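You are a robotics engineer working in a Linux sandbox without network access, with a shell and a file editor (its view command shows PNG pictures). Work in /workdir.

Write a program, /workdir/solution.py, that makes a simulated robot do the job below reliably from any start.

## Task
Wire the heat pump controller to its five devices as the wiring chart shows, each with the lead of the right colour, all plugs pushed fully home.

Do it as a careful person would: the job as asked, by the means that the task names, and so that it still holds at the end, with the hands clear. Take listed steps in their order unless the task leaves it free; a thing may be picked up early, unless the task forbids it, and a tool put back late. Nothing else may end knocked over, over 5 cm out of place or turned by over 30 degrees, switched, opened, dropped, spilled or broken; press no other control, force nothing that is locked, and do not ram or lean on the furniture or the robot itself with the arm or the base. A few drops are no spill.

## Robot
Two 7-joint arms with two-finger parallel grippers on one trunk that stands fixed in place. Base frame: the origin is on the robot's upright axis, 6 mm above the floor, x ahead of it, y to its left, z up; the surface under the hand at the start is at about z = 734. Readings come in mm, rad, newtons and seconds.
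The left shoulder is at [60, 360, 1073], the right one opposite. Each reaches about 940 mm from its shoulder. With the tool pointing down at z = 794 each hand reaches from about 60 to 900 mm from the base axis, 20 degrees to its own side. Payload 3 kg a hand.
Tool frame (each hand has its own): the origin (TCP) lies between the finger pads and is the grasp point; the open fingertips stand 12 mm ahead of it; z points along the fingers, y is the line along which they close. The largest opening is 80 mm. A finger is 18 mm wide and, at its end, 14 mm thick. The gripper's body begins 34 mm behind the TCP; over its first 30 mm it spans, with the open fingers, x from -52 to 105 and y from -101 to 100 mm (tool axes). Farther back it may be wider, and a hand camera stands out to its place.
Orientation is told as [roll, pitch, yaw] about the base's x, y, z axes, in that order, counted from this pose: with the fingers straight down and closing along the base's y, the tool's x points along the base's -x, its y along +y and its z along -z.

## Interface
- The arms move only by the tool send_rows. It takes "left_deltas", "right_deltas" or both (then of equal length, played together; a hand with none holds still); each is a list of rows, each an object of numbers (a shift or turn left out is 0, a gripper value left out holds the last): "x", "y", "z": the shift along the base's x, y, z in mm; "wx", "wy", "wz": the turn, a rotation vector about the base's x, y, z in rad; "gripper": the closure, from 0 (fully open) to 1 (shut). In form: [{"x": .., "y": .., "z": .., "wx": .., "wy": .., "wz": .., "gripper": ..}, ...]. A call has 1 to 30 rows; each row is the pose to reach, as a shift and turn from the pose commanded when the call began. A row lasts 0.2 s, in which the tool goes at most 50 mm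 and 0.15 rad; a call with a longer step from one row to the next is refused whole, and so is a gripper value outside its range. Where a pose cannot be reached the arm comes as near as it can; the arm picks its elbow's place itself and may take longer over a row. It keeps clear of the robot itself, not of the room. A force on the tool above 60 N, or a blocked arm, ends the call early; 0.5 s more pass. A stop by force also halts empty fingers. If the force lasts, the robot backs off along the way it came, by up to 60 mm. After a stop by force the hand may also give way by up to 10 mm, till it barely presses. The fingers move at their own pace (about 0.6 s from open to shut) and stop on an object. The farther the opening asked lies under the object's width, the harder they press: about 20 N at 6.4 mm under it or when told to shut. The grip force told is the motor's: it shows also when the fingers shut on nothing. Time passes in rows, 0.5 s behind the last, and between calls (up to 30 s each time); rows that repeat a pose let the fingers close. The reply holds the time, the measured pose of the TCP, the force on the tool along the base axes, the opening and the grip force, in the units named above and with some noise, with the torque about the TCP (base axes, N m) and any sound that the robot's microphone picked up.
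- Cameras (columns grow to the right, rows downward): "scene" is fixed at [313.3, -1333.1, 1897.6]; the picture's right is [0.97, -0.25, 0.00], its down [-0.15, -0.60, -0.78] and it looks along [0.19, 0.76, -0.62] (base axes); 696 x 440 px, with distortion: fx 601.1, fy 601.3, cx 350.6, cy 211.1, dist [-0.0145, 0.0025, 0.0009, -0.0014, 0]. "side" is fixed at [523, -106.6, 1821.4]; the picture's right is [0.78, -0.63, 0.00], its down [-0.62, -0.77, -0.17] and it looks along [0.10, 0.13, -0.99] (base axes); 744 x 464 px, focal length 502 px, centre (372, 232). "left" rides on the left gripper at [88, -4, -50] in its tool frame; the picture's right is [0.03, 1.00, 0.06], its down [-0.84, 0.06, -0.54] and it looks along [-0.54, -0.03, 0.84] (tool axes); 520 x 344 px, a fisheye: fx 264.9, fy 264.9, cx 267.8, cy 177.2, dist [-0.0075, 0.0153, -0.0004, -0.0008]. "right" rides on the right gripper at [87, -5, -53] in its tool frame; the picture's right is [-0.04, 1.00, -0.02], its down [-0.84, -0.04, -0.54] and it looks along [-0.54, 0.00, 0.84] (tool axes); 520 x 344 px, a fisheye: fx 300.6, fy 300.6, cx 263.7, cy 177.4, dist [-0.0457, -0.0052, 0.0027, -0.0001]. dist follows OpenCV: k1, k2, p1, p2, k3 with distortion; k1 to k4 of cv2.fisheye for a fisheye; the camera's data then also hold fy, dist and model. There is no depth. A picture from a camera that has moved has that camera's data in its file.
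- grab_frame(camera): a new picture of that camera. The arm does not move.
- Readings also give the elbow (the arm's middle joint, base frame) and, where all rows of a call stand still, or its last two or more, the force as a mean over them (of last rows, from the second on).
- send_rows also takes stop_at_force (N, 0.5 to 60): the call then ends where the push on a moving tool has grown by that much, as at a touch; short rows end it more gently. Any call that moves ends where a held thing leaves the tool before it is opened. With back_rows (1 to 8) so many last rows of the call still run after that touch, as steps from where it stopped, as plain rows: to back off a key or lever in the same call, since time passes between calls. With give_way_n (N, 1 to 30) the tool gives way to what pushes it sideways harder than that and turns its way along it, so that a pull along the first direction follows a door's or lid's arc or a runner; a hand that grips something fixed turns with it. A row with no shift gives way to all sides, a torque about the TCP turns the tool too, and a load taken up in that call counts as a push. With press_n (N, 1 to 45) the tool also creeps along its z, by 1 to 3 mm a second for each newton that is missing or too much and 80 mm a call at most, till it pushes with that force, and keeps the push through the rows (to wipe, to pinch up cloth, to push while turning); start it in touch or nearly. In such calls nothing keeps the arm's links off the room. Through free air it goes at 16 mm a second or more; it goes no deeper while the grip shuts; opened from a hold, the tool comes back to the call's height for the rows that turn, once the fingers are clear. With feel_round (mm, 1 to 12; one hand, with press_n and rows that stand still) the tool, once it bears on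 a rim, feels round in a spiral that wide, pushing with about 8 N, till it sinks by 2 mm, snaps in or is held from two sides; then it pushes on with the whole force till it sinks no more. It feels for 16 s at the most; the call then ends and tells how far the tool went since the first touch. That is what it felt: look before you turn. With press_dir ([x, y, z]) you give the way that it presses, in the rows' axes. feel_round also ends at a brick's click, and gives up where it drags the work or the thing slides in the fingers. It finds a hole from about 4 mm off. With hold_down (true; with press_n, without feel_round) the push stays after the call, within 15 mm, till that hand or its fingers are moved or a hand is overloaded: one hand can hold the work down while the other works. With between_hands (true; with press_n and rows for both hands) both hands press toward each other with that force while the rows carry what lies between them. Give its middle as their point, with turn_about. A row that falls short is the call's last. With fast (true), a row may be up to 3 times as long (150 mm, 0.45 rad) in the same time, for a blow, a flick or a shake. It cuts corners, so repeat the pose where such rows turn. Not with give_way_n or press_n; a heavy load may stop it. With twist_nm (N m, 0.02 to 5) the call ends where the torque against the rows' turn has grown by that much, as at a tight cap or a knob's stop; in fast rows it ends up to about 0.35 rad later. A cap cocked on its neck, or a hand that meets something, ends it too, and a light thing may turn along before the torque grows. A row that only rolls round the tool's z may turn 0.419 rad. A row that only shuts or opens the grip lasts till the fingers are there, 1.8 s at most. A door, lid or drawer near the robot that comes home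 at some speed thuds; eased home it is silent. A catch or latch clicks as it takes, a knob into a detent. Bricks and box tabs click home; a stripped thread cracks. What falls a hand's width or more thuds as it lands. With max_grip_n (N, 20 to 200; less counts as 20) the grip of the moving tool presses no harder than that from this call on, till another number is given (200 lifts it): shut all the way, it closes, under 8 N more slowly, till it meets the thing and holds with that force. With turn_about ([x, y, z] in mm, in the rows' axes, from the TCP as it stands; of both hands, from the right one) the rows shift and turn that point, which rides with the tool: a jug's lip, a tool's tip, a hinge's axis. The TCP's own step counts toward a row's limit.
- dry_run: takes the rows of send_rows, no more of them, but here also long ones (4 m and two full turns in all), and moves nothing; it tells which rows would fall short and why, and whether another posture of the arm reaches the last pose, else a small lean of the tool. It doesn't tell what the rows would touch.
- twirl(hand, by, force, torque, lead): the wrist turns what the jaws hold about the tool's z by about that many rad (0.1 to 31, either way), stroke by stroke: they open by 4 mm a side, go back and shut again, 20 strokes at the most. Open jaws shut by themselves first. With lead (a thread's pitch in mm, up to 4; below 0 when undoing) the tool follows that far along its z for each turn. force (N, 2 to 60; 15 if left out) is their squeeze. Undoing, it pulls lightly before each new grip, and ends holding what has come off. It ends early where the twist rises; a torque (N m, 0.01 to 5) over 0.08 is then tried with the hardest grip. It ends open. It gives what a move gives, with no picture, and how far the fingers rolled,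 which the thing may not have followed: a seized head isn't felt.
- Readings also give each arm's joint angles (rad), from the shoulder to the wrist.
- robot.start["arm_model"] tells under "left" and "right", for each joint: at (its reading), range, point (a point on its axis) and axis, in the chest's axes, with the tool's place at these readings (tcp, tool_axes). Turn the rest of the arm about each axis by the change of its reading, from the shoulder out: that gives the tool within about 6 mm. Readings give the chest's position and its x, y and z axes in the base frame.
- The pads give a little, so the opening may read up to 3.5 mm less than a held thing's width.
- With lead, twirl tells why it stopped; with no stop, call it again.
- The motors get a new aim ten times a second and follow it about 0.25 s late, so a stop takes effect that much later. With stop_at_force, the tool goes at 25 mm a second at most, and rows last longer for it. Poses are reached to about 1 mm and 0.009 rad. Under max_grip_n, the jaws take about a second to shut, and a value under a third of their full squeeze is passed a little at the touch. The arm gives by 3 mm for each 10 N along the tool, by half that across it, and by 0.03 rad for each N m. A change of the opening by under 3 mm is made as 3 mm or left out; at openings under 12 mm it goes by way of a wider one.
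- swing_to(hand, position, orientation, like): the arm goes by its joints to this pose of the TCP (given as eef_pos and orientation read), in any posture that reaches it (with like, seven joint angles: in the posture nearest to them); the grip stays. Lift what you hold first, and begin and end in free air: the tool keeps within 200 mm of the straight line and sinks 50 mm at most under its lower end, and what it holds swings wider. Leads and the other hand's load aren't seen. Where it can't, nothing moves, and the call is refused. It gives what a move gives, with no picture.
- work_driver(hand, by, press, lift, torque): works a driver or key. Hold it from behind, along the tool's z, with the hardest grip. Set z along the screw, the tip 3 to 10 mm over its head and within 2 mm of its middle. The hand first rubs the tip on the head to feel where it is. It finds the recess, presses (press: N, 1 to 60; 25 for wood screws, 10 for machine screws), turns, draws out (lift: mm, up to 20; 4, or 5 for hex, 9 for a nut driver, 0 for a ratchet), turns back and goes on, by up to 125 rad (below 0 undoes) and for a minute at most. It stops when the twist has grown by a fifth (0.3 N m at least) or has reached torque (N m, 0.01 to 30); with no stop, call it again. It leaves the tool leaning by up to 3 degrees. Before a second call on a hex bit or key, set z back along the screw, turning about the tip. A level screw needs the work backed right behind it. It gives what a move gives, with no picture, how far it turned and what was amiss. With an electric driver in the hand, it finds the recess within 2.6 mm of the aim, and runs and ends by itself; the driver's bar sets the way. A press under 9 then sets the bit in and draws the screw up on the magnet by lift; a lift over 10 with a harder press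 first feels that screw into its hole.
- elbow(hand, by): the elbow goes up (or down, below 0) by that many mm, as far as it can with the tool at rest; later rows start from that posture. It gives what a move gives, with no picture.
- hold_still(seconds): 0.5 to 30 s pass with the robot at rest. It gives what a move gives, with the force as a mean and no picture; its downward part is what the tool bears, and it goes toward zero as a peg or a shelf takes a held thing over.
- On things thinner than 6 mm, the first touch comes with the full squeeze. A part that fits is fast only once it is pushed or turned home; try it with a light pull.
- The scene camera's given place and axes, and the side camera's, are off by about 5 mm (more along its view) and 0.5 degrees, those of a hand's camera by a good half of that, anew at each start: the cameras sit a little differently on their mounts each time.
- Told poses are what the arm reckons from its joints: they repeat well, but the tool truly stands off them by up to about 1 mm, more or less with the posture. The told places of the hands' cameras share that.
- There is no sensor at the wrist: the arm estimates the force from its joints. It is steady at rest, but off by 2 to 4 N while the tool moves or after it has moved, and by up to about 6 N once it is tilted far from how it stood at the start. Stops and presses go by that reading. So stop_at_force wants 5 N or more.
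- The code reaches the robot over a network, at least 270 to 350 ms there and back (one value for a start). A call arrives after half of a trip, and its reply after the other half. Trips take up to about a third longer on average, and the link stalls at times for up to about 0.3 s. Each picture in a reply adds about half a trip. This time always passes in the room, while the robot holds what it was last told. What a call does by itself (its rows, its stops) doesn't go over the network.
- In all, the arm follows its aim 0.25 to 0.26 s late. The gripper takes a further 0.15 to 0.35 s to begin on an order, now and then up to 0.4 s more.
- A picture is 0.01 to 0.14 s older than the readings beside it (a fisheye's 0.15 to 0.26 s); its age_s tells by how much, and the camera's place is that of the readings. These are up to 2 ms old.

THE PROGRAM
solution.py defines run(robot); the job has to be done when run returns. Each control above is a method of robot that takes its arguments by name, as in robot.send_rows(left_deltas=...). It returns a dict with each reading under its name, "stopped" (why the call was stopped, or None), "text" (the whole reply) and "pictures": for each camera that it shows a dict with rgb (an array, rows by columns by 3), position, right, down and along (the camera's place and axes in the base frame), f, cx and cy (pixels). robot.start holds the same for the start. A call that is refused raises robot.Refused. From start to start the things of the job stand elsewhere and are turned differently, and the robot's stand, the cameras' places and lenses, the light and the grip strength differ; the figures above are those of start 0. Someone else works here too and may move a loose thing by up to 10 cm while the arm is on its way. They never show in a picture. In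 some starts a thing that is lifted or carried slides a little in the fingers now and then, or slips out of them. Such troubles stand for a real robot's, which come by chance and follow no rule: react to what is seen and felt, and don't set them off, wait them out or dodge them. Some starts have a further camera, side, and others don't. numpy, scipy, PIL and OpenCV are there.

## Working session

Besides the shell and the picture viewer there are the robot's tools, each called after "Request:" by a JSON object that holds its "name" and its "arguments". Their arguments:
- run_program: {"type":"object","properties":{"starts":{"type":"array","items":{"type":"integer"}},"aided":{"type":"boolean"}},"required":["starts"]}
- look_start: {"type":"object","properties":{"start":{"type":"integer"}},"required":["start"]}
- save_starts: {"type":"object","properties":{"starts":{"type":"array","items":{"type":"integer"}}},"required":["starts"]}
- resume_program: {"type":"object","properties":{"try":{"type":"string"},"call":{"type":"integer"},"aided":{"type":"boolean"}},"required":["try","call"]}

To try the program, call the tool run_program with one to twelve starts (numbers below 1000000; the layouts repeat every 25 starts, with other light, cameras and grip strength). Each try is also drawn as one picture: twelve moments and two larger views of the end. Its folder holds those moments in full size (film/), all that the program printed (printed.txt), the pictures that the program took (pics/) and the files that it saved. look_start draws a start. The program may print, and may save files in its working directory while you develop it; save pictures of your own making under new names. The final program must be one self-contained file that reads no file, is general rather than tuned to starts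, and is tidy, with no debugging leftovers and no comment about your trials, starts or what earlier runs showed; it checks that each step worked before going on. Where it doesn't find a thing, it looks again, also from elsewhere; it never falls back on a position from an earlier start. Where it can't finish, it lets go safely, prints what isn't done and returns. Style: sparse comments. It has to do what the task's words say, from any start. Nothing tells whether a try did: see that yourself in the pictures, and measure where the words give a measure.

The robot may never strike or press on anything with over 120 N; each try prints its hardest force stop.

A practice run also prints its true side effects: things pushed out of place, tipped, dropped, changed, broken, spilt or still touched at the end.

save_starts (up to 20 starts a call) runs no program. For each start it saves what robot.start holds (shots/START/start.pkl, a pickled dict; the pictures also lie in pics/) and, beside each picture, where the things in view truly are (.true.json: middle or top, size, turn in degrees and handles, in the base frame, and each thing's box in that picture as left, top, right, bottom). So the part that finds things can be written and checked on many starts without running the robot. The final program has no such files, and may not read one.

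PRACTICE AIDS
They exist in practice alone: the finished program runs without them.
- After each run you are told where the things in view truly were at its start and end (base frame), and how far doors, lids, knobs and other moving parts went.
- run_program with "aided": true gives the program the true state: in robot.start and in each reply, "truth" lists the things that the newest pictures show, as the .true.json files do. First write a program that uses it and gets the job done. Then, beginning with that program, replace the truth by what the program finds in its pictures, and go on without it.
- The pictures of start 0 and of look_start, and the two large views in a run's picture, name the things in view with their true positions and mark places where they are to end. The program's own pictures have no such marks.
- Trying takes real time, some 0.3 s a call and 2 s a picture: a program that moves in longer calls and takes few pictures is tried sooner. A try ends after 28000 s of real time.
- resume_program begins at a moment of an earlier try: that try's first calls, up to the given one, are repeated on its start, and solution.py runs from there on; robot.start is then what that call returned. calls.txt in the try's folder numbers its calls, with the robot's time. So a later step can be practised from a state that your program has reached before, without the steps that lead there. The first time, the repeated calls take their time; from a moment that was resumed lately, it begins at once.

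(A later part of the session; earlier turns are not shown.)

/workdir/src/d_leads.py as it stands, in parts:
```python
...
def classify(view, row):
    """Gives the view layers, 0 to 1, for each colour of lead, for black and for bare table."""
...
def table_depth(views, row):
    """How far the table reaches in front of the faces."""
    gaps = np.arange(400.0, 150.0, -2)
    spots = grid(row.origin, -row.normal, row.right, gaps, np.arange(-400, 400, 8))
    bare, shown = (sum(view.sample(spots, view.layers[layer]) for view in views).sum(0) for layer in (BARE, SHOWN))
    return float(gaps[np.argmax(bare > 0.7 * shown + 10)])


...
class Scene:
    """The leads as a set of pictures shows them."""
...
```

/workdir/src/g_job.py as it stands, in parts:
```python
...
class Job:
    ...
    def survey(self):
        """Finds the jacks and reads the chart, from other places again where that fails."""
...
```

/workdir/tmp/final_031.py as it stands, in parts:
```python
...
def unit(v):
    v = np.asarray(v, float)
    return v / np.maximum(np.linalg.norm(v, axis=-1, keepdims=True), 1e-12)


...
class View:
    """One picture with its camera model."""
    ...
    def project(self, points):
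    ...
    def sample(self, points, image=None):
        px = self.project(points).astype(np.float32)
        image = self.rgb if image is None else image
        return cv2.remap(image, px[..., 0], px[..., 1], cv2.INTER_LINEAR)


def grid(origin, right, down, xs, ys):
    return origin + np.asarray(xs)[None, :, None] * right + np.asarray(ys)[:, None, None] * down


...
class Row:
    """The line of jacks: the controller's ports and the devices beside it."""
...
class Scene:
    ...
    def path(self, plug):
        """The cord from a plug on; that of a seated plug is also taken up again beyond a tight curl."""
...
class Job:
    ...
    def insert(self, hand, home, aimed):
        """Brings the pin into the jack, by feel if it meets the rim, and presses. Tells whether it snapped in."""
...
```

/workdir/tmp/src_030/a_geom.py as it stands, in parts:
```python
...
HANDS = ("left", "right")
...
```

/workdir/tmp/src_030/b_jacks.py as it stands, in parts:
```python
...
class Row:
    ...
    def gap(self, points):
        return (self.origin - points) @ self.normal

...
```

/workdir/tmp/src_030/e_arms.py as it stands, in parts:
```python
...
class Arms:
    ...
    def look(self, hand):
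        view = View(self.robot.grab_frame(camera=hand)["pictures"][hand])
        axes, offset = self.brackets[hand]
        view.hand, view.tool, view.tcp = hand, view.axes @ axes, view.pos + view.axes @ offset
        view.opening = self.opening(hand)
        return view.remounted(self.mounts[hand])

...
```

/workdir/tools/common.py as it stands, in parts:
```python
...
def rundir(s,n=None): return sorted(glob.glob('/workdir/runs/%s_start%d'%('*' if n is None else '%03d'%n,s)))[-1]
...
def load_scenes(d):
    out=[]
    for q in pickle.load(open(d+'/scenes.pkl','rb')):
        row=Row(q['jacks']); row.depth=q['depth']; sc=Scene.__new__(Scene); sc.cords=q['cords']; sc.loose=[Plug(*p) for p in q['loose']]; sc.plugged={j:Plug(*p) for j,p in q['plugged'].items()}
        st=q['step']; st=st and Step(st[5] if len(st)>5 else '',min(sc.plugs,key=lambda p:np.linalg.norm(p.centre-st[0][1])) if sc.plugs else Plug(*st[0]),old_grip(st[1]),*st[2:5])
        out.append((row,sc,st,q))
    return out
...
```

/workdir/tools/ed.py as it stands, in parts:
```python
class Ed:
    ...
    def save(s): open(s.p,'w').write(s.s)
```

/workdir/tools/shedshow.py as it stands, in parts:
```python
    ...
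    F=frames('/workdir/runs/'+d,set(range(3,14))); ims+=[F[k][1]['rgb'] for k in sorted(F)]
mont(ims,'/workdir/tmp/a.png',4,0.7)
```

```bash
cd /workdir && md5sum solution.py && ls runs/031_start167 && cat > tools/line.py <<'E'
import sys, numpy as np
for l in sys.stdin:
    if not l.strip(): continue
    s,*v=l.split(); p=np.array(v,float).reshape(-1,2); p=p[np.argsort(-p[:,1])]
    w=np.ones(len(p))
    for _ in range(5):
        r=p[:,0]-np.polyval(np.polyfit(p[:,1],p[:,0],1,w=w),p[:,1]); w=1/np.maximum(abs(r),0.7)
    print(s,np.round(r,1),'WORST %.1f'%r.min())
E
python3 tools/line.py <<'E'
160 766 56 769 -268 765 106 764 212 767 -42 770 -358 766 7 763 322 768 -183 767 -92
161 773 71 785 -253 768 227 772 120 777 -28 788 -343 764 337 775 22 782 -168 778 -76
162 767 106 751 -217 774 262 769 154 762 9 747 -307 779 372 764 58 760 -38 755 -132
163 778 76 751 -247 790 231 782 125 770 -23 744 -336 773 27 799 339 758 -163 766 -72
164 783 83 764 -238 786 132 792 240 758 -329 777 -13 780 36 799 350 769 -154 774 -61
165 768 -291 780 30 786 189 782 78 765 -380 777 -63 778 -15 790 299 771 -205 775 -109
166 736 -304 770 16 787 173 775 63 726 -393 760 -78 798 282 765 -31 755 -124 745 -220
167 770 54 794 -266 759 212 767 99 801 -356 774 -39 774 8 750 322 788 -182 781 -84
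168 785 97 767 -223 788 145 794 256 779 4 762 -313 783 51 800 365 771 -138 777 -42
169 778 -16 760 -339 788 140 782 34 755 -429 773 -114 776 -65 794 249 765 -254 770 -163
170 780 54 778 -270 781 104 781 210 778 -360 780 -44 780 5 782 320 779 -185 779 -94
171 773 145 774 -176 773 304 773 192 773 52 774 -266 773 99 772 414 774 5 774 -91
E
head -5 runs/031_start167/calls.txt | cut -c1-300; grep -n -i "snap\|pop\|thud\|stop" runs/031_start167/calls.txt | cut -c1-200 | head -60
```

```text
dd1b3f32f430de890210e0523ad1f67e  solution.py
calls.txt
film
film.png
pics
printed.txt
solution.py
160 [ 0.  -0.1 -0.2  0.3 -0.2  0.3 -0.2 -0.1 -0.   0.1] WORST -0.2
161 [ 0.   0.1  0.4 -0.4 -0.1  0.1 -0.6  0.2  0.2  0. ] WORST -0.6
162 [-0.2 -0.   0.1  0.4 -0.3  0.   0.3 -0.2 -0.2  0.1] WORST -0.3
163 [-0.1 -0.3  0.3  0.3 -0.7  0.4  0.4 -0.1 -0.3 -0. ] WORST -0.7
164 [ 0.1 -0.3  0.2  0.1 -0.1 -0.1 -0.3  0.3  0.3 -0.3] WORST -0.3
165 [-0.   0.   0.2 -0.1 -0.4  0.4  0.1 -0.3 -0.1  0.2] WORST -0.4
166 [-0.3  0.3  0.   0.   0.   0.  -0.   0.2  0.2 -0.4] WORST -0.4
167 [-0.3  0.5  0.  -0.3  0.2 -3.3  0.3  0.  -0.2  0. ] WORST -3.3
168 [-0.1  0.   0.3  0.   0.7 -0.7 -0.1 -0.6  0.2  0.3] WORST -0.7
169 [-0.   0.3  0.4 -0.7  0.1 -0.  -0.2  0.1 -0.   0.2] WORST -0.7
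170 [ 0.1 -0.2  0.4 -0.3  0.   0.3 -0.4  0.2 -0.3  0.2] WORST -0.4
171 [-0.3  0.4  0.1 -0.1 -0.2 -0.3  0.5  0.2 -0.  -0.3] WORST -0.3
1 0.2 s grab_frame
2 0.7 s grab_frame
3 2.9 s send_rows
4 3.2 s grab_frame
5 3.8 s grab_frame
```

View /workdir/runs/031_start167/film.png

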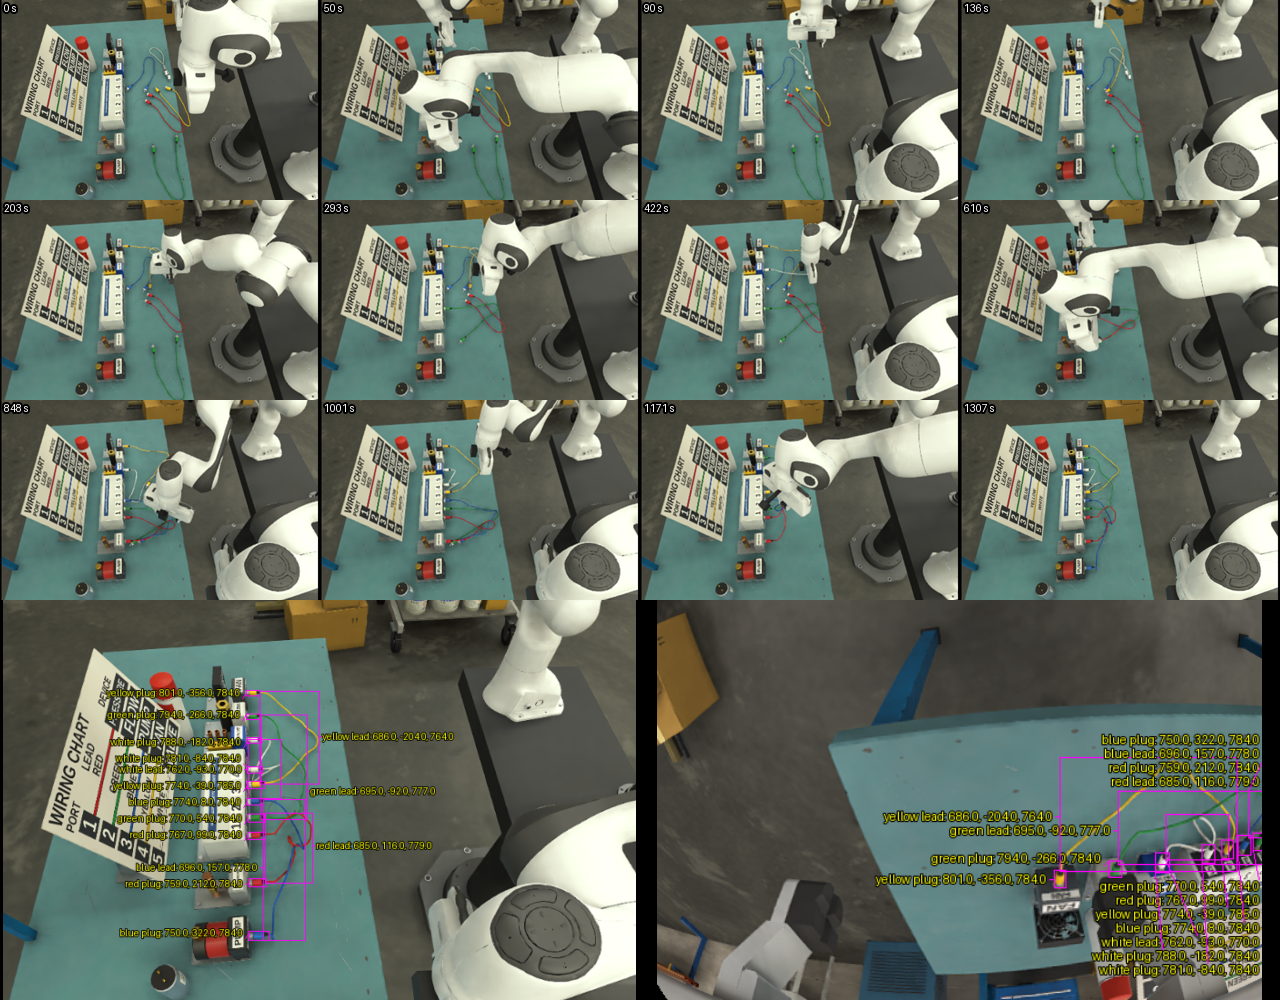

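```bash
cd /workdir && python3 - <<'E'
import glob, json, sys
import numpy as np
from PIL import Image
sys.path.insert(0,'/workdir')
import importlib.util
spec=importlib.util.spec_from_file_location('sol','/workdir/tmp/final_031.py'); S=importlib.util.module_from_spec(spec); spec.loader.exec_module(S)
fs=sorted(glob.glob('/workdir/runs/031_start167/pics/*.png'))
print(len(fs), fs[-3:], open(fs[-1][:-4]+'.json').read()[:600])
E
tail -45 runs/031_start167/calls.txt | tr '\n' ';'; cat tools/resume.py; cat tools/debug_tail.py
```

```text
178 ['/workdir/runs/031_start167/pics/555_right.png', '/workdir/runs/031_start167/pics/558_right.png', '/workdir/runs/031_start167/pics/559_left.png'] {"position": [544.4, 365.7, 1022.9], "right": [-0.0704, 0.9972, -0.027], "down": [0.9013, 0.0751, 0.4267], "along": [0.4275, 0.0058, -0.904], "f": 291.7, "cx": 266.5, "cy": 175.8, "fy": 291.6, "dist": [-0.0305, -0.0, 0.0048, 0.0001], "model": "fisheye", "age_s": 0.213}
463 1210.9 s send_rows;464 1213.2 s send_rows;465 1216.0 s send_rows;466 1217.8 s send_rows;467 1219.7 s send_rows;468 1225.6 s send_rows;469 1228.7 s send_rows;470 1229.1 s grab_frame;471 1229.6 s grab_frame;472 1232.0 s send_rows;473 1232.3 s grab_frame;474 1232.8 s grab_frame;475 1235.6 s send_rows;476 1236.0 s grab_frame;477 1236.4 s grab_frame;478 1240.3 s send_rows;479 1240.7 s grab_frame;480 1243.1 s send_rows;481 1245.1 s send_rows;482 1246.9 s send_rows;483 1260.3 s send_rows;484 1262.7 s send_rows;485 1264.9 s send_rows;486 1265.3 s grab_frame;487 1267.1 s send_rows;488 1269.3 s send_rows;489 1270.8 s send_rows;490 1272.3 s send_rows;491 1273.7 s send_rows;492 1275.2 s send_rows;493 1277.8 s send_rows;494 1279.5 s send_rows;495 1281.5 s send_rows;496 1290.4 s send_rows;497 1293.5 s send_rows;498 1293.8 s grab_frame;499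 1294.4 s grab_frame;500 1296.8 s send_rows;501 1297.1 s grab_frame;502 1297.7 s grab_frame;503 1300.5 s send_rows;504 1300.8 s grab_frame;505 1301.3 s grab_frame;506 1304.2 s send_rows;507 1307.2 s send_rows;# python3 tools/resume.py RUN START STEP [MAXSTEPS] -> builds solution.py that continues before that step's look; prints the call
exec(open('/workdir/tools/common.py').read())
n,s,i=map(int,sys.argv[1:4]); d=rundir(s,n); Q=pickle.load(open(d+'/scenes.pkl','rb')); q=Q[i]
L=read_log(d+'/log.pkl'); k=q['n']
open('/workdir/tmp/resume_extra.py','w').write('''

def _work(self):
    self.row=Row(np.array(%r)); self.row.depth=%r; self.wiring=%r
    self.arms.mounts={h:np.array(m) for h,m in %r.items()}; self.seated=set(%r)
    self.seat_readings={j:[] for j in self.seated}
Job.survey=_work
MOST_STEPS=%s
'''%(q['jacks'].tolist(),q['depth'],q['wiring'],{h:m.tolist() for h,m in q['mounts'].items()},list(q.get('seated',q['plugged'])),sys.argv[4] if len(sys.argv)>4 else 30))
os.system('/workdir/tools/build.sh debug tmp/resume_extra.py'); print(d,'call',k)


import pickle as _pickle, sys as _sys, traceback as _tb, time as _time
class _Spy:
    def __init__(s,robot):
        s._r=robot; s.start=robot.start; s.Refused=robot.Refused; s.n=0; s.f=open('log.pkl','wb'); s.truth={}
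        _pickle.dump(('start',{},robot.start),s.f)
    def __getattr__(s,name):
        def call(**kw):
            r=getattr(s._r,name)(**kw); s.n+=1
            q=dict(r)
            q['pictures']={c:{**p,'rgb':cv2.imencode('.png',np.asarray(p['rgb'],np.uint8))[1]} for c,p in r.get('pictures',{}).items()}
            _pickle.dump((name,kw,q),s.f); s.f.flush()
            odd=[l[:110] for l in r['text'].split('\n') if l.startswith(('heard','stopped')) or 'out of reach' in l or 'went since' in l]
            if odd and name!='dry_run': print('      [%d]'%s.n,odd)
            return r
        return call
_run=run
_scenes=[]
def note(*a):
    if a[0]=='scene':
        _,job,sc,st=a; row=job.row; P=lambda p:(p.colour,p.centre,p.axis,p.score)
        _scenes.append(dict(n=_spy.n,jacks=row.jacks,depth=row.depth,mounts=job.arms.mounts,wiring=job.wiring,cords=sc.cords,loose=[P(p) for p in sc.loose],plugged={j:P(p) for j,p in sc.plugged.items()},
            seated=set(job.seated),step=st and (P(st.plug),tuple(st.grip),st.jack,st.target,st.cost,st.action)))
        _pickle.dump(_scenes,open('scenes.pkl','wb'))
        a=['STEP',len(_scenes)-1,'t=%.0f'%job.arms.reply['time_s'],'in',len(sc.plugged),'loose',len(sc.loose)]
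        if st: a+=[st.plug.colour,'at gap %.0f side %.0f h %.0f hd %.0f rise %.2f'%(row.gap(st.plug.centre),row.side(st.plug.centre),st.plug.centre[2]-row.table,np.degrees(heading(st.plug.axis)-row.yaw),st.plug.rise),
            st.grip.hand,st.action,st.jack if st.jack is not None else 'L%.0f'%st.grip.length,'cost %.1f/%.1f open %.0f%s lean %.2f'%(st.grip.cost,st.cost,st.grip.opening,'e%.0f'%np.linalg.norm(st.grip.entry) if st.grip.entry.any() else '',-st.grip.pose[4])]
    print('[%d %.0fs]'%(_spy.n,_time.process_time()),*a,flush=True)
def run(robot):
    global _spy
    np.set_printoptions(precision=2,suppress=True,linewidth=170)
    keep=_sys.stdout; _sys.stdout=open('out.txt','w'); _spy=_Spy(robot)
    try: _run(_spy)
    except Exception: _tb.print_exc(file=_sys.stdout); print('CRASH',file=keep)
    finally: _sys.stdout.flush(); _sys.stdout=keep
```

```bash
cd /workdir && cat > tools/closeup.py <<'E'
# python3 tools/closeup.py RUNDIR x y z [first last] -> tmp/a.png: rectified top views of a point through a run's pictures
import glob, json, sys, importlib.util, numpy as np, cv2
from PIL import Image
spec=importlib.util.spec_from_file_location('sol','/workdir/tmp/final_031.py'); S=importlib.util.module_from_spec(spec); spec.loader.exec_module(S)
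d=sys.argv[1]; P=np.array(sys.argv[2:5],float); a,b=map(int,sys.argv[5:7]) if len(sys.argv)>5 else (0,9999)
far=float(sys.argv[7]) if len(sys.argv)>7 else 330
tiles=[]
for f in sorted(glob.glob(d+'/pics/*t.png')):
    n=int(f.split('/')[-1][:3])
    if not a<=n<=b: continue
    v=S.View({**json.load(open(f[:-4]+'.json')),'rgb':np.array(Image.open(f).convert('RGB'))})
    px=v.project(P); dist=np.linalg.norm(v.pos-P)
    if dist>far or not(20<px[0]<500 and 10<px[1]<330): continue
    z=S.unit(P-v.pos); r=S.unit(np.cross(z,[1,0,0])); r*=-np.sign(r[1]); dn=np.cross(z,r)
    s=np.linspace(-65,65,260); t=v.sample(S.grid(P,r,dn,s,s)); t=np.uint8(np.clip(t*(120/max(t.mean(),30)),0,255))
    cv2.putText(t,f.split('/')[-1][:5],(2,14),0,0.5,(255,255,0),1); tiles.append(t)
print(len(tiles))
while len(tiles)%6: tiles.append(0*tiles[0])
Image.fromarray(np.vstack([np.hstack(tiles[i:i+6]) for i in range(0,len(tiles),6)])).save('/workdir/tmp/a.png')
E
python3 tools/closeup.py runs/031_start167 765 -39 784 0 999 315
```

```text
20
```

View /workdir/tmp/a.png

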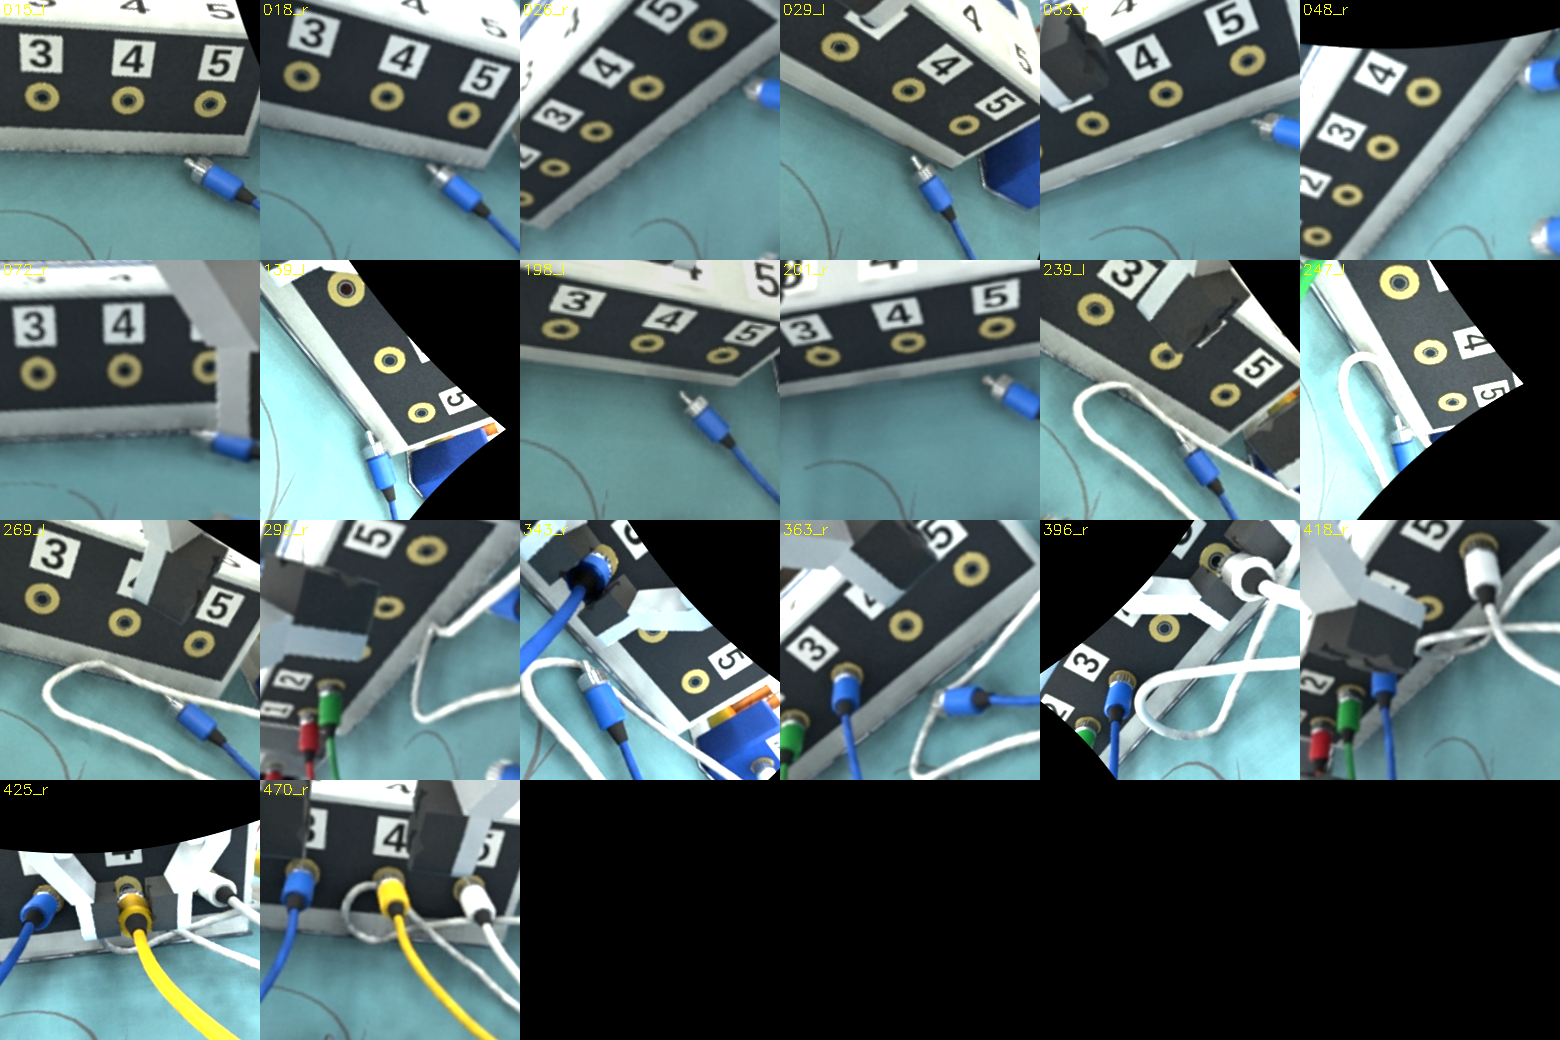

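```bash
cd /workdir && sed -i 's/s=np.linspace(-65,65,260)/s=np.linspace(-1,1,260)*(float(sys.argv[8]) if len(sys.argv)>8 else 65)/' tools/closeup.py && python3 tools/closeup.py runs/031_start167 780 -39 782 405 999 480 36; sed -n 378,425p runs/031_start167/calls.txt | tr '\n' ';'; ls runs/031_start167/pics | grep png | tail -52 | tr '\n' ' '
```

```text
28
378 975.2 s send_rows;379 977.7 s send_rows;380 979.2 s send_rows;381 980.6 s send_rows;382 982.0 s send_rows;383 983.5 s send_rows;384 984.9 s send_rows;385 988.0 s send_rows;386 989.6 s send_rows;387 991.9 s send_rows;388 1000.8 s send_rows;389 1003.6 s send_rows;390 1004.0 s grab_frame;391 1004.5 s grab_frame;392 1006.9 s send_rows;393 1007.3 s grab_frame;394 1007.7 s grab_frame;395 1010.5 s send_rows;396 1010.9 s grab_frame;397 1011.4 s grab_frame;398 1016.8 s send_rows;399 1017.1 s grab_frame;400 1019.5 s send_rows;401 1021.6 s send_rows;402 1023.2 s send_rows;403 1039.7 s send_rows;404 1043.9 s send_rows;405 1045.6 s send_rows;406 1047.4 s send_rows;407 1049.5 s send_rows;408 1055.1 s send_rows;409 1055.4 s grab_frame;410 1058.7 s send_rows;411 1059.1 s grab_frame;412 1059.6 s grab_frame;413 1062.0 s send_rows;414 1062.4 s grab_frame;415 1062.8 s grab_frame;416 1065.7 s send_rows;417 1066.0 s grab_frame;418 1066.5 s grab_frame;419 1070.5 s send_rows;420 1070.9 s grab_frame;421 1073.3 s send_rows;422 1075.4 s send_rows;423 1077.2 s send_rows;424 1097.5 s send_rows;425 1099.9 s send_rows;380_left.png 381_right.png 383_right.png 384_left.png 387_right.png 396_right.png 408_left.png 409_right.png 411_left.png 412_right.png 414_right.png 415_left.png 418_right.png 425_right.png 439_left.png 440_right.png 442_left.png 443_right.png 445_right.png 446_left.png 448_left.png 459_left.png 461_left.png 462_right.png 464_left.png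 465_right.png 467_right.png 468_left.png 470_right.png 477_right.png 490_left.png 491_right.png 493_left.png 494_right.png 496_right.png 497_left.png 500_left.png 509_left.png 522_left.png 523_right.png 525_left.png 526_right.png 529_right.png 530_left.png 532_left.png 539_left.png 551_left.png 552_right.png 554_left.png 555_right.png 558_right.png 559_left.png 
```

View /workdir/tmp/a.png

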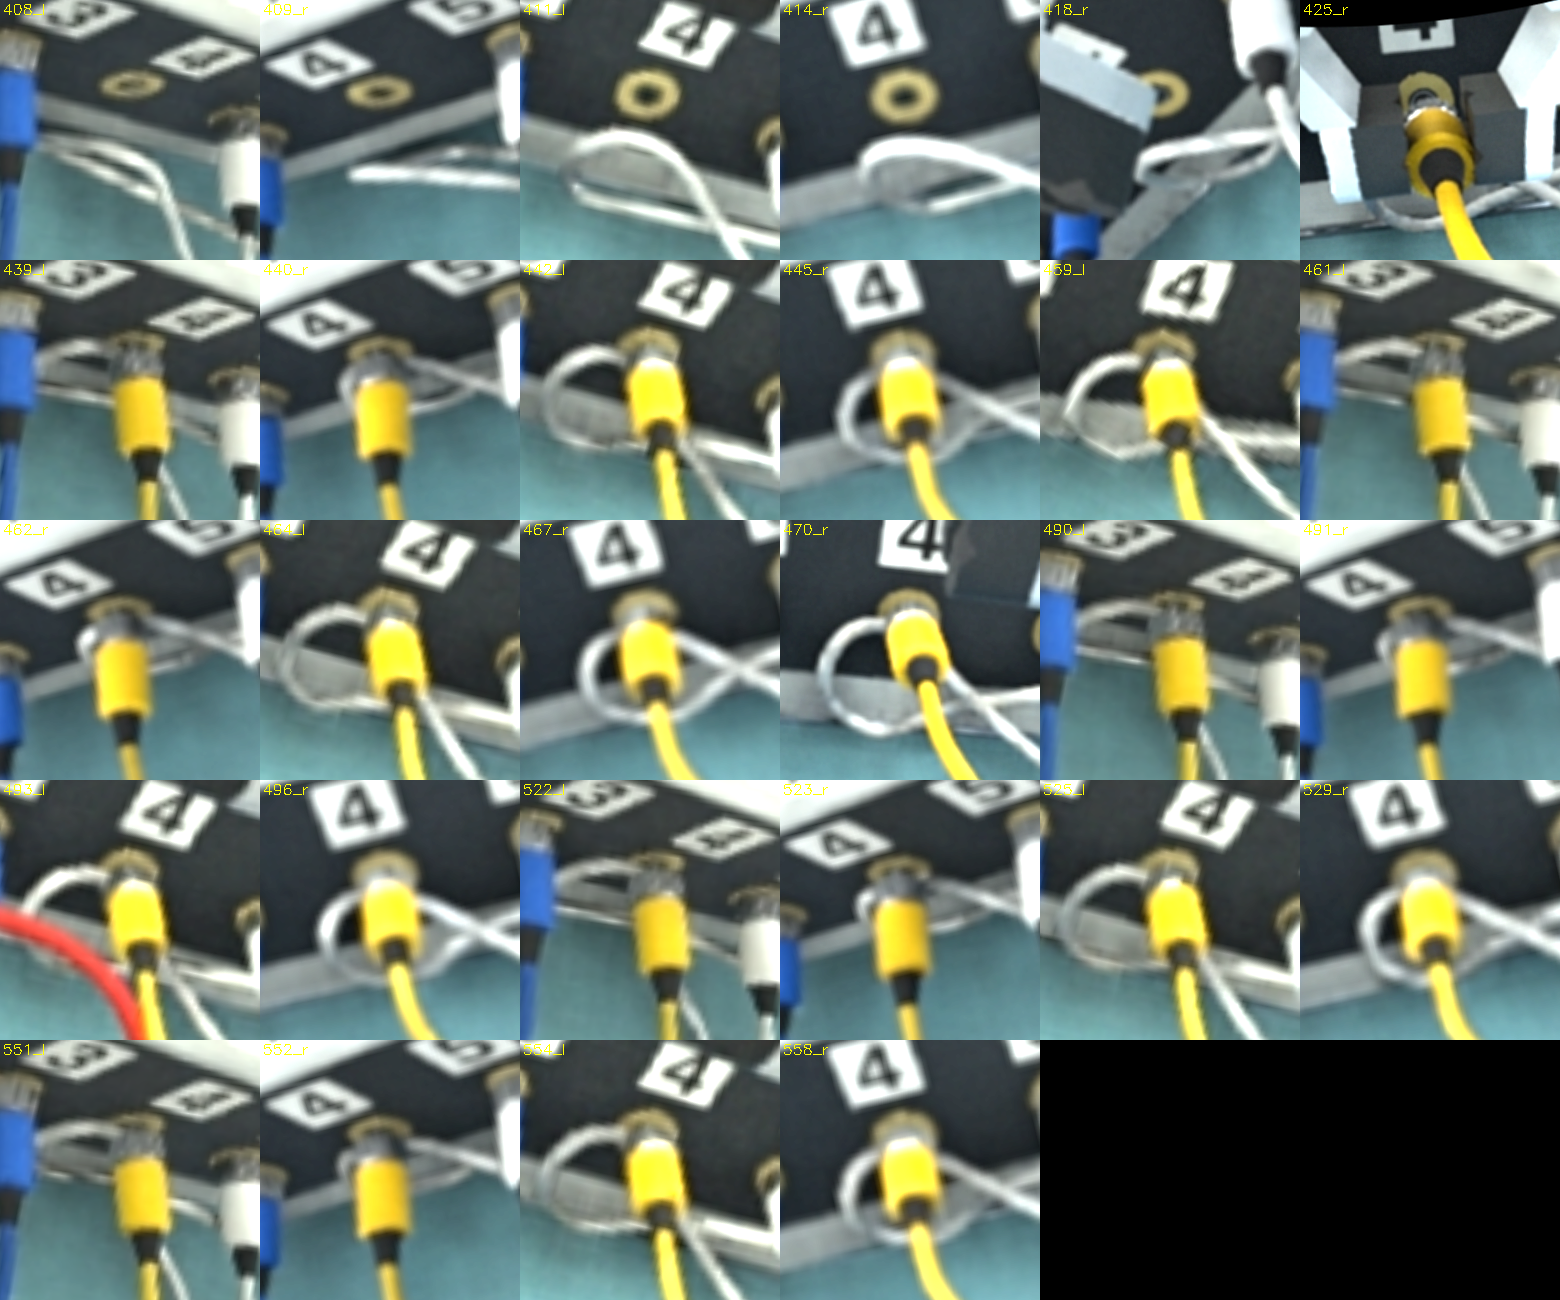

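Request:
{"name": "save_starts", "arguments": {"starts": [167]}}

```text
shots/167: start.pkl, pics/000_scene.true.json, pics/000_right.true.json, pics/000_left.true.json, pics/000_side.true.json
```

```bash
cd /workdir; cat tools/common.py | cut -c1-220; python3 - <<'E'
import glob,pickle,numpy as np
import importlib.util
spec=importlib.util.spec_from_file_location('sol','/workdir/tmp/final_031.py'); S=importlib.util.module_from_spec(spec); spec.loader.exec_module(S)
np.set_printoptions(precision=1,suppress=True,linewidth=170)
A=[]
for d in sorted(glob.glob('runs/02[056]_*')+glob.glob('runs/030_*')):
    Q=pickle.load(open(d+'/scenes.pkl','rb')); row=S.Row(Q[-1]['jacks'])
    if len(Q[-1]['plugged'])<10: continue
    v=np.array([(row.jacks[j]-Q[-1]['plugged'][j][1])@row.normal-19.7*row.scale for j in range(10)]); A.append(v)
    if v.max()>1.8: print(d,v,'%.3f'%row.scale)
A=np.array(A); print(len(A)); print(A.mean(0),A.std(0),A.max(0),A.min(0)); B=A-np.median(A,1,keepdims=True); print(B.mean(0),B.std(0),B.max(0))
E
```

```text
import pickle,sys,glob,json,time,os
sys.path.insert(0,'/workdir/tools'); from mont import mont
for _f in sorted(glob.glob('/workdir/src/*.py')): exec(compile(open(_f).read(),_f,'exec'))
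np.set_printoptions(precision=2,suppress=True,linewidth=170)
def load_views(path):
    out=[]
    for r in pickle.load(open(path,'rb')):
        c=list(r['pictures'])[0]; v=View(r['pictures'][c]); v.hand=c; v.truth=r.get('truth'); s=r['state']; v.state=s
        if c in HANDS: v.tcp=np.array(s[c+'_eef_pos']); v.tool=tool_axes(*s[c+'_orientation'])
        out.append(v)
    return out
def note(*a): print(*a)
def read_log(path):
    f=open(path,'rb'); out=[]
    while True:
        try: name,kw,r=pickle.load(f)
        except Exception: return out
        if name!='start':
            for p in r['pictures'].values(): p['rgb']=cv2.imdecode(p['rgb'],1)
        out.append((name,kw,r))
class Replay:
    class Refused(Exception): pass
    class End(BaseException): pass
    def __init__(s,d,stop=None):
        s.log=read_log(d+'/log.pkl'); s.start=s.log[0][2]; s.n=0; s.stop=stop
    def __getattr__(s,name):
        def call(**kw):
            if s.n+1>=len(s.log) or s.n==s.stop: raise Replay.End()
            s.n+=1
            if s.log[s.n][0]!=name: print('diverged at',s.n); raise Replay.End()
            return s.log[s.n][2]
        return call
def rundir(s,n=None): return sorted(glob.glob('/workdir/runs/%s_start%d'%('*' if n is None else '%03d'%n,s)))[-1]
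PAL=np.array([(255,0,0),(0,200,0),(0,60,255),(255,220,0),(255,255,255),(255,0,255),(50,50,50)],float)
def layer_img(v):
    im=np.clip(v.layers[:7].transpose(1,2,0)@PAL,0,255); im[v.layers[SHOWN]==0]=(90,60,30); return np.uint8(im)

VERBOSE=False
def true_plugs(tr):
    out=[]
    for t in tr:
        if t['name'].endswith(' plug'):
            d=direction(np.radians(t['yaw']+90)); out.append(Plug(t['name'].split()[0],np.array(t['centre'])-4.5*d,d,t['tilt']))
    return out
def draw_map(row,clouds,plugs=(),k=1.0,extra=()):
    W,H=int(1000*k),int(520*k); im=np.full((H,W,3),70,np.uint8)
    P=lambda p:(int((500-row.side(p))*k),int((30+row.gap(p))*k)); Z=lambda p:(int((500-row.side(p))*k),int((510-(p[2]-row.table))*k))
    cv2.line(im,(0,int(30*k)),(W,int(30*k)),(0,0,0)); cv2.line(im,(0,int(510*k)),(W,int(510*k)),(0,0,0))
    for j in row.jacks: cv2.circle(im,P(j),5,(200,160,0),1)
    for c,pts in clouds.items():
        col=PAL[COLOURS.index(c)]
        for p in pts:
            cv2.circle(im,P(p),1,tuple(col*(0.6+0.4*min(1,(p[2]-row.table)/30))),-1); cv2.circle(im,Z(p),1,tuple(col),-1)
    for p in plugs:
        col=tuple(PAL[COLOURS.index(p.colour)])
        cv2.line(im,P(p.centre-6*p.axis),P(p.centre+12*p.axis),col,int(11*k)); cv2.line(im,P(p.centre-20*p.axis),P(p.centre+29*p.axis),(0,0,0),2)
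    for p in extra: cv2.circle(im,P(p),1,(255,0,255),-1)
    return im
def draw_step(row,scene,steps,k=0.52):
    im=draw_map(row,scene.cords,scene.plugs,k)[:int(350*k)].copy()
    P=lambda p:(int((500-row.side(p))*k),int((30+row.gap(p))*k))
    for st in steps:
        if st is None: continue
        for q,col in ((st.grip.pose,(255,0,255)),(st.target,(0,255,255))):
            if q is None: continue
            R=tool_axes(*q[3:]); w=st.grip.opening/2
            for sg in (1,-1): cv2.polylines(im,[np.int32([P(q[:3]+R@[x,sg*y,8]) for x,y in ((-9,w),(9,w),(9,w+14),(-9,w+14))])],True,col)
            cv2.line(im,P(q[:3]),P(q[:3]+R@[25,0,0]),col)
        cv2.line(im,P(st.grip.point),P(row.jacks[st.jack] if st.jack is not None else st.target[:3]),(120,160,160))
    return im
def load_scenes(d):
    out=[]
    for q in pickle.load(open(d+'/scenes.pkl','rb')):
        row=Row(q['jacks']); row.depth=q['depth']; sc=Scene.__new__(Scene); sc.cords=q['cords']; sc.loose=[Plug(*p) for p in q['loose']]; sc.plugged={j:Plug(*p) for j,p in q['plugged'].items()}
        st=q['step']; st=st and Step(st[5] if len(st)>5 else '',min(sc.plugs,key=lambda p:np.linalg.norm(p.centre-st[0][1])) if sc.plugs else Plug(*st[0]),old_grip(st[1]),*st[2:5])
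        out.append((row,sc,st,q))
    return out
def read_light(path):
    if os.path.exists(path+'.light') and os.path.getmtime(path+'.light')>os.path.getmtime(path): return pickle.load(open(path+'.light','rb'))
    f=open(path,'rb'); out=[]
    while True:
        try: name,kw,r=pickle.load(f)
        except Exception: break
        r.pop('pictures',None); out.append((name,kw,r))
    pickle.dump(out,open(path+'.light','wb')); return out
def old_grip(g):
    if len(g)==6: g=(*g[:3],np.zeros(3),*g[3:])
    if len(g)==7: g=(*g[:5],abs(g[5]),-1 if g[5]<0 else 1,g[6])
    return Grip(*g)
runs/030_start150 [ 0.2 -0.2 -0.2  2.6  0.4 -0.  -0.4 -0.2 -0.   0.2] 0.997
46
[ 0.5 -0.2  0.   0.6  0.3  0.  -0.1  0.2  0.1  0.2] [0.4 0.5 0.4 0.5 0.3 0.4 0.4 0.4 0.5 0.5] [1.7 1.2 1.  2.6 1.1 0.9 0.9 1.3 1.3 1.6] [-0.3 -1.  -0.6 -0.3 -0.3 -0.6 -1.5 -0.6 -0.8 -0.6]
[ 0.3 -0.3 -0.1  0.5  0.2 -0.1 -0.2  0.1 -0.   0.1] [0.4 0.4 0.3 0.5 0.2 0.3 0.4 0.3 0.4 0.4] [1.6 1.1 0.6 2.6 0.7 0.9 0.6 1.2 1.2 1.2]
```

```bash
cd /workdir && cat > tools/frompics.py <<'E'
# python3 tools/frompics.py RUN START: rebuilds scenes.pkl of a final-build try from its pictures (needs shots/START)
exec(open('/workdir/tools/common.py').read())
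note=lambda *a:None
n,s=map(int,sys.argv[1:3]); d=rundir(s,n)
calls=[l.split() for l in open(d+'/calls.txt')]; grabs=[int(c[0]) for c in calls if c[-1]=='grab_frame']
fs=[f for f in sorted(glob.glob(d+'/pics/*.png'),key=lambda f:int(f.split('/')[-1].split('_')[0])) if not f.split('/')[-1].startswith('000')]
assert len(fs)==len(grabs),(len(fs),len(grabs))
class R:
    Refused=Exception; k=0; start=pickle.load(open('/workdir/shots/%d/start.pkl'%s,'rb'))
    def grab_frame(r,camera):
        f=fs[r.k]; r.k+=1; assert camera in f,(f,camera)
        return {'pictures':{camera:{**json.load(open(f[:-4]+'.json')),'rgb':cv2.imread(f)[...,::-1].copy()}}}
r=R(); job=Job(r); job.arms.move_together=lambda *a,**k:True; job.survey(); row=job.row
hands=''.join(f.split('_')[-1][0] for f in fs); Q=[]; V=[]; P=lambda p:(p.colour,p.centre,p.axis,p.score)
while True:
    k=next((k for k in range(r.k,len(fs)-5) if hands[k:k+6]=='lrlrrl' and grabs[k+5]-grabs[k]==7),None)
    if k is None: break
    r.k=k; views=[classify(job.arms.look(HANDS[h=='r']),row) for h in 'lrlrrl']
    if row.gap(views[0].tcp)>150: continue
    row.depth=row.depth or table_depth(views,row); sc=Scene(views,row,job.wiring,[])
    for v in views: v.layers=None
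    V.append([v.__dict__ for v in views])
    Q.append(dict(n=grabs[k+5],jacks=row.jacks,depth=row.depth,mounts=job.arms.mounts,wiring=job.wiring,cords=sc.cords,loose=[P(p) for p in sc.loose],plugged={j:P(p) for j,p in sc.plugged.items()},seated=set(sc.plugged),step=None))
    print(len(Q)-1,grabs[k+5],len(sc.loose),' '.join('%d:%.1f'%(j,(row.jacks[j]-p.centre)@row.normal-19.7*row.scale) for j,p in sorted(sc.plugged.items())))
pickle.dump(Q,open(d+'/scenes.pkl','wb')); pickle.dump(V,open(d+'/views.pkl','wb'))
E
python3 tools/frompics.py 31 167
python3 - <<'E'
exec(open('/workdir/tools/common.py').read())
def zone(row,sc,j,own=None):
    out=[]
    for c,p in sc.cords.items():
        o=p-row.jacks[j]; q=np.c_[-o@row.normal,-o@row.right,o[:,2]]
        m=(q[:,0]<50)&(abs(q[:,1])<14)&(q[:,2]>-20)&(q[:,2]<25)
        if m.sum()>=2: out.append((c,int(m.sum()),q[m][np.argmin(np.hypot(q[m,1],q[m,2]))].round()))
    return out
for i,(row,sc,st,q) in enumerate(load_scenes(rundir(167,31))):
    if 5 not in sc.plugged: print(i,zone(row,sc,5))
N=0
for d in sorted(glob.glob('/workdir/runs/01[3-9]_*')+glob.glob('/workdir/runs/02[056]_*')+glob.glob('/workdir/runs/030_*')):
    if not os.path.exists(d+'/scenes.pkl'): continue
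    try: L=load_scenes(d)
    except Exception as e: continue
    for i,(row,sc,st,q) in enumerate(L[:-1]):
        if st and st.action=='plug_in':
            N+=1; z=zone(row,sc,st.jack)
            if z:
                p=L[i+1][1].plugged.get(st.jack)
                print(d[14:],i,st.plug.colour,st.jack,z,p and '%.1f'%((row.jacks[st.jack]-p.centre)@row.normal-19.7*row.scale))
print(N)
E
```

```text
0 38 10 
1 56 10 
2 85 9 9:0.2
3 103 9 9:0.0
4 132 8 3:0.0 9:0.0
5 161 6 3:0.0 7:-0.8 9:0.2
6 179 6 3:0.0 7:-0.6 9:0.0
7 201 7 3:0.0 7:-0.2 9:0.2
8 229 6 2:-0.4 3:0.0 7:-0.2 9:0.0
9 257 5 1:-0.6 2:0.0 3:0.2 7:0.0 9:0.2
10 288 5 1:-0.6 2:0.0 3:0.2 7:0.0 9:0.2
11 316 4 1:-0.6 2:0.0 3:0.2 4:0.6 7:0.4 9:0.4
12 338 4 1:-0.8 2:-0.2 3:0.0 4:0.2 7:0.4 9:0.6
13 368 3 1:-0.6 2:-0.2 3:0.4 4:0.2 6:-0.4 7:0.4 9:0.6
14 397 2 1:-0.6 2:0.0 3:0.4 4:0.4 5:2.4 6:-0.6 7:0.4 9:0.4
15 418 2 1:-0.4 2:0.0 3:0.0 4:0.4 5:2.4 6:-0.4 7:0.2 9:0.4
16 446 1 1:-0.4 2:0.0 3:0.4 4:0.4 5:2.2 6:-0.4 7:0.4 8:-0.2 9:0.4
17 477 1 1:0.0 2:0.0 3:0.2 4:0.2 5:2.2 6:-0.4 7:0.2 8:-0.4 9:0.2
18 505 0 0:0.4 1:0.2 2:0.2 3:0.4 4:0.0 5:2.2 6:-0.6 7:0.4 8:-0.4 9:0.2
0 []
1 []
2 []
3 []
4 []
5 []
6 []
7 []
8 [('white', 10, array([ 25.,  -1., -13.]))]
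9 [('white', 6, array([31.,  3., -4.]))]
10 []
11 []
12 [('white', 5, array([ 47.,   8., -13.]))]
13 [('white', 31, array([23.,  0.,  1.]))]
013_start8 2 white 7 [('white', 25, array([28.,  9.,  4.]))] -0.4
014_start10 6 blue 4 [('yellow', 5, array([ 50., -14., -17.]))] None
015_start49 29 white 6 [('green', 4, array([ 48., -11.,   0.]))] 0.3
018_start122 0 white 7 [('blue', 6, array([21.,  5., -6.]))] 0.6
020_start112 2 white 7 [('blue', 3, array([  4., -11., -10.]))] -0.1
020_start116 2 white 7 [('blue', 2, array([ 17.,  -1., -12.]))] 0.5
020_start118 9 white 6 [('blue', 18, array([47., -2., 17.]))] 0.3
025_start129 11 yellow 5 [('white', 24, array([29., -1., -1.]))] -0.7
1120
```

```bash
cd /workdir; python3 - <<'E'
exec(open('/workdir/tools/common.py').read())
F=[];M=[]
def near(row,sc,j):
    return min((np.linalg.norm(p-row.jacks[j]+4*row.normal,axis=1).min(initial=99).round(),c) for c,p in sc.cords.items())
nn=[]
for d in sorted(glob.glob('/workdir/runs/01[5-9]_*')+glob.glob('/workdir/runs/02[056]_*')+glob.glob('/workdir/runs/03[01]_*')):
    if not os.path.exists(d+'/scenes.pkl'): continue
    L=load_scenes(d)
    for j in range(10):
        v=[((row.jacks[j]-sc.plugged[j].centre)@row.normal-19.7*row.scale,near(row,sc,j),i) for i,(row,sc,st,q) in enumerate(L) if j in sc.plugged and j in q.get('seated',sc.plugged)]
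        if not v: continue
        r=np.array([x[0] for x in v]); F.append(r[0]); M.append(np.median(r)); nn.append(v[0][1][0])
        if r[0]>1.45 or np.median(r)>1.45: print(d[14:],j,v[0][2],r.round(1),[(int(x[1][0]),x[1][1][0]) for x in v[:5]])
F=np.array(F); print(len(F),F.mean(),F.std(),[(t,(F>t).sum()) for t in (1,1.25,1.5,1.75,2)],np.histogram(nn,[0,8,12,16,20,30,100])[0])
E
```

```text
015_start47 0 16 [1.6] [(48, 'b')]
015_start49 0 15 [1.9 2.1 1.7 1.3 1.3 1.5 1.3 1.5 2.1 1.7 1.7 1.9 1.5 1.7 1.7] [(16, 'b'), (46, 'b'), (47, 'b'), (46, 'b'), (47, 'b')]
015_start51 1 3 [1.6 1.4 1.4 1.2 1.4 1.2 1.4 1.2 1.4 1.4 1.2] [(46, 'r'), (46, 'r'), (46, 'r'), (46, 'r'), (45, 'r')]
015_start59 9 13 [3.4 3.4 3.4 3.6] [(50, 'y'), (49, 'y'), (50, 'y'), (20, 'y')]
016_start60 9 11 [1.9 1.5 1.5 1.3 1.3 1.5 1.3 1.5 1.5 1.5 1.5 1.3 1.5 1.5 1.5 1.3 1.7 1.5 1.5 1.5 1.5 1.3 1.5 1.5 1.5 1.3 1.5 1.5 1.5 1.3 1.3 1.5 1.3 1.3] [(46, 'y'), (45, 'y'), (47, 'y'), (46, 'y'), (45, 'y')]
016_start66 0 12 [1.5 1.7 1.5 1.5 1.1 1.9 1.3 1.3 0.9] [(46, 'b'), (47, 'b'), (47, 'b'), (45, 'b'), (46, 'b')]
020_start108 9 12 [2.2 2.  2.  1.6] [(47, 'y'), (48, 'y'), (47, 'y'), (45, 'y')]
020_start110 0 12 [1.7 2.1 1.9] [(46, 'b'), (46, 'b'), (45, 'b')]
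020_start111 8 12 [1.5 1.3 1.3 0.9] [(47, 'g'), (47, 'g'), (47, 'g'), (47, 'g')]
025_start125 8 12 [2.  1.4 0.8 0.8 1.  1.  0.6 1. ] [(45, 'g'), (46, 'g'), (45, 'g'), (45, 'g'), (45, 'g')]
025_start129 0 11 [0.7 0.9 1.5 1.3 1.5 1.9 1.5 1.7] [(63, 'b'), (61, 'b'), (59, 'b'), (49, 'b'), (57, 'b')]
025_start135 8 26 [-0.3 -0.1  0.5  0.5 -0.3 -0.1  0.9  0.7  1.3  1.3  1.3  1.5  1.5  0.5  1.1  1.1  1.3  1.7  1.3  1.5  1.7  1.7  1.5  1.9  1.7  1.7  1.9  1.7  1.5  1.5  1.9  1.9  1.7] [(28, 'g'), (29, 'g'), (45, 'g'), (46, 'g'), (44, 'g')]
026_start140 3 3 [2.  1.8 2.  2.  1.6 2.  1.8 2.  2.  1.6 1.8 2.  2.  1.4 1.6] [(45, 'g'), (45, 'g'), (45, 'g'), (45, 'g'), (45, 'g')]
030_start150 3 3 [1.6 1.4 1.8 1.6 1.8 1.8 1.8 2.  2.  2.  2.2 2.4 2.4 2.4 2.6] [(46, 'g'), (47, 'g'), (47, 'g'), (47, 'g'), (47, 'g')]
030_start155 9 1 [1.8 1.6 1.6 1.6 1.8 1.8 1.6 2.  1.6 1.6 1.8 1.4 1.6 1.4 1.4] [(46, 'y'), (46, 'y'), (46, 'y'), (46, 'y'), (46, 'y')]
031_start167 5 14 [2.4 2.4 2.2 2.2 2.2] [(37, 'w'), (36, 'w'), (41, 'w'), (38, 'w'), (37, 'w')]
845 0.037385304855758035 0.5475786649507678 [(1, np.int64(51)), (1.25, np.int64(26)), (1.5, np.int64(13)), (1.75, np.int64(8)), (2, np.int64(3))] [  0   0   4  11  11 819]
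```

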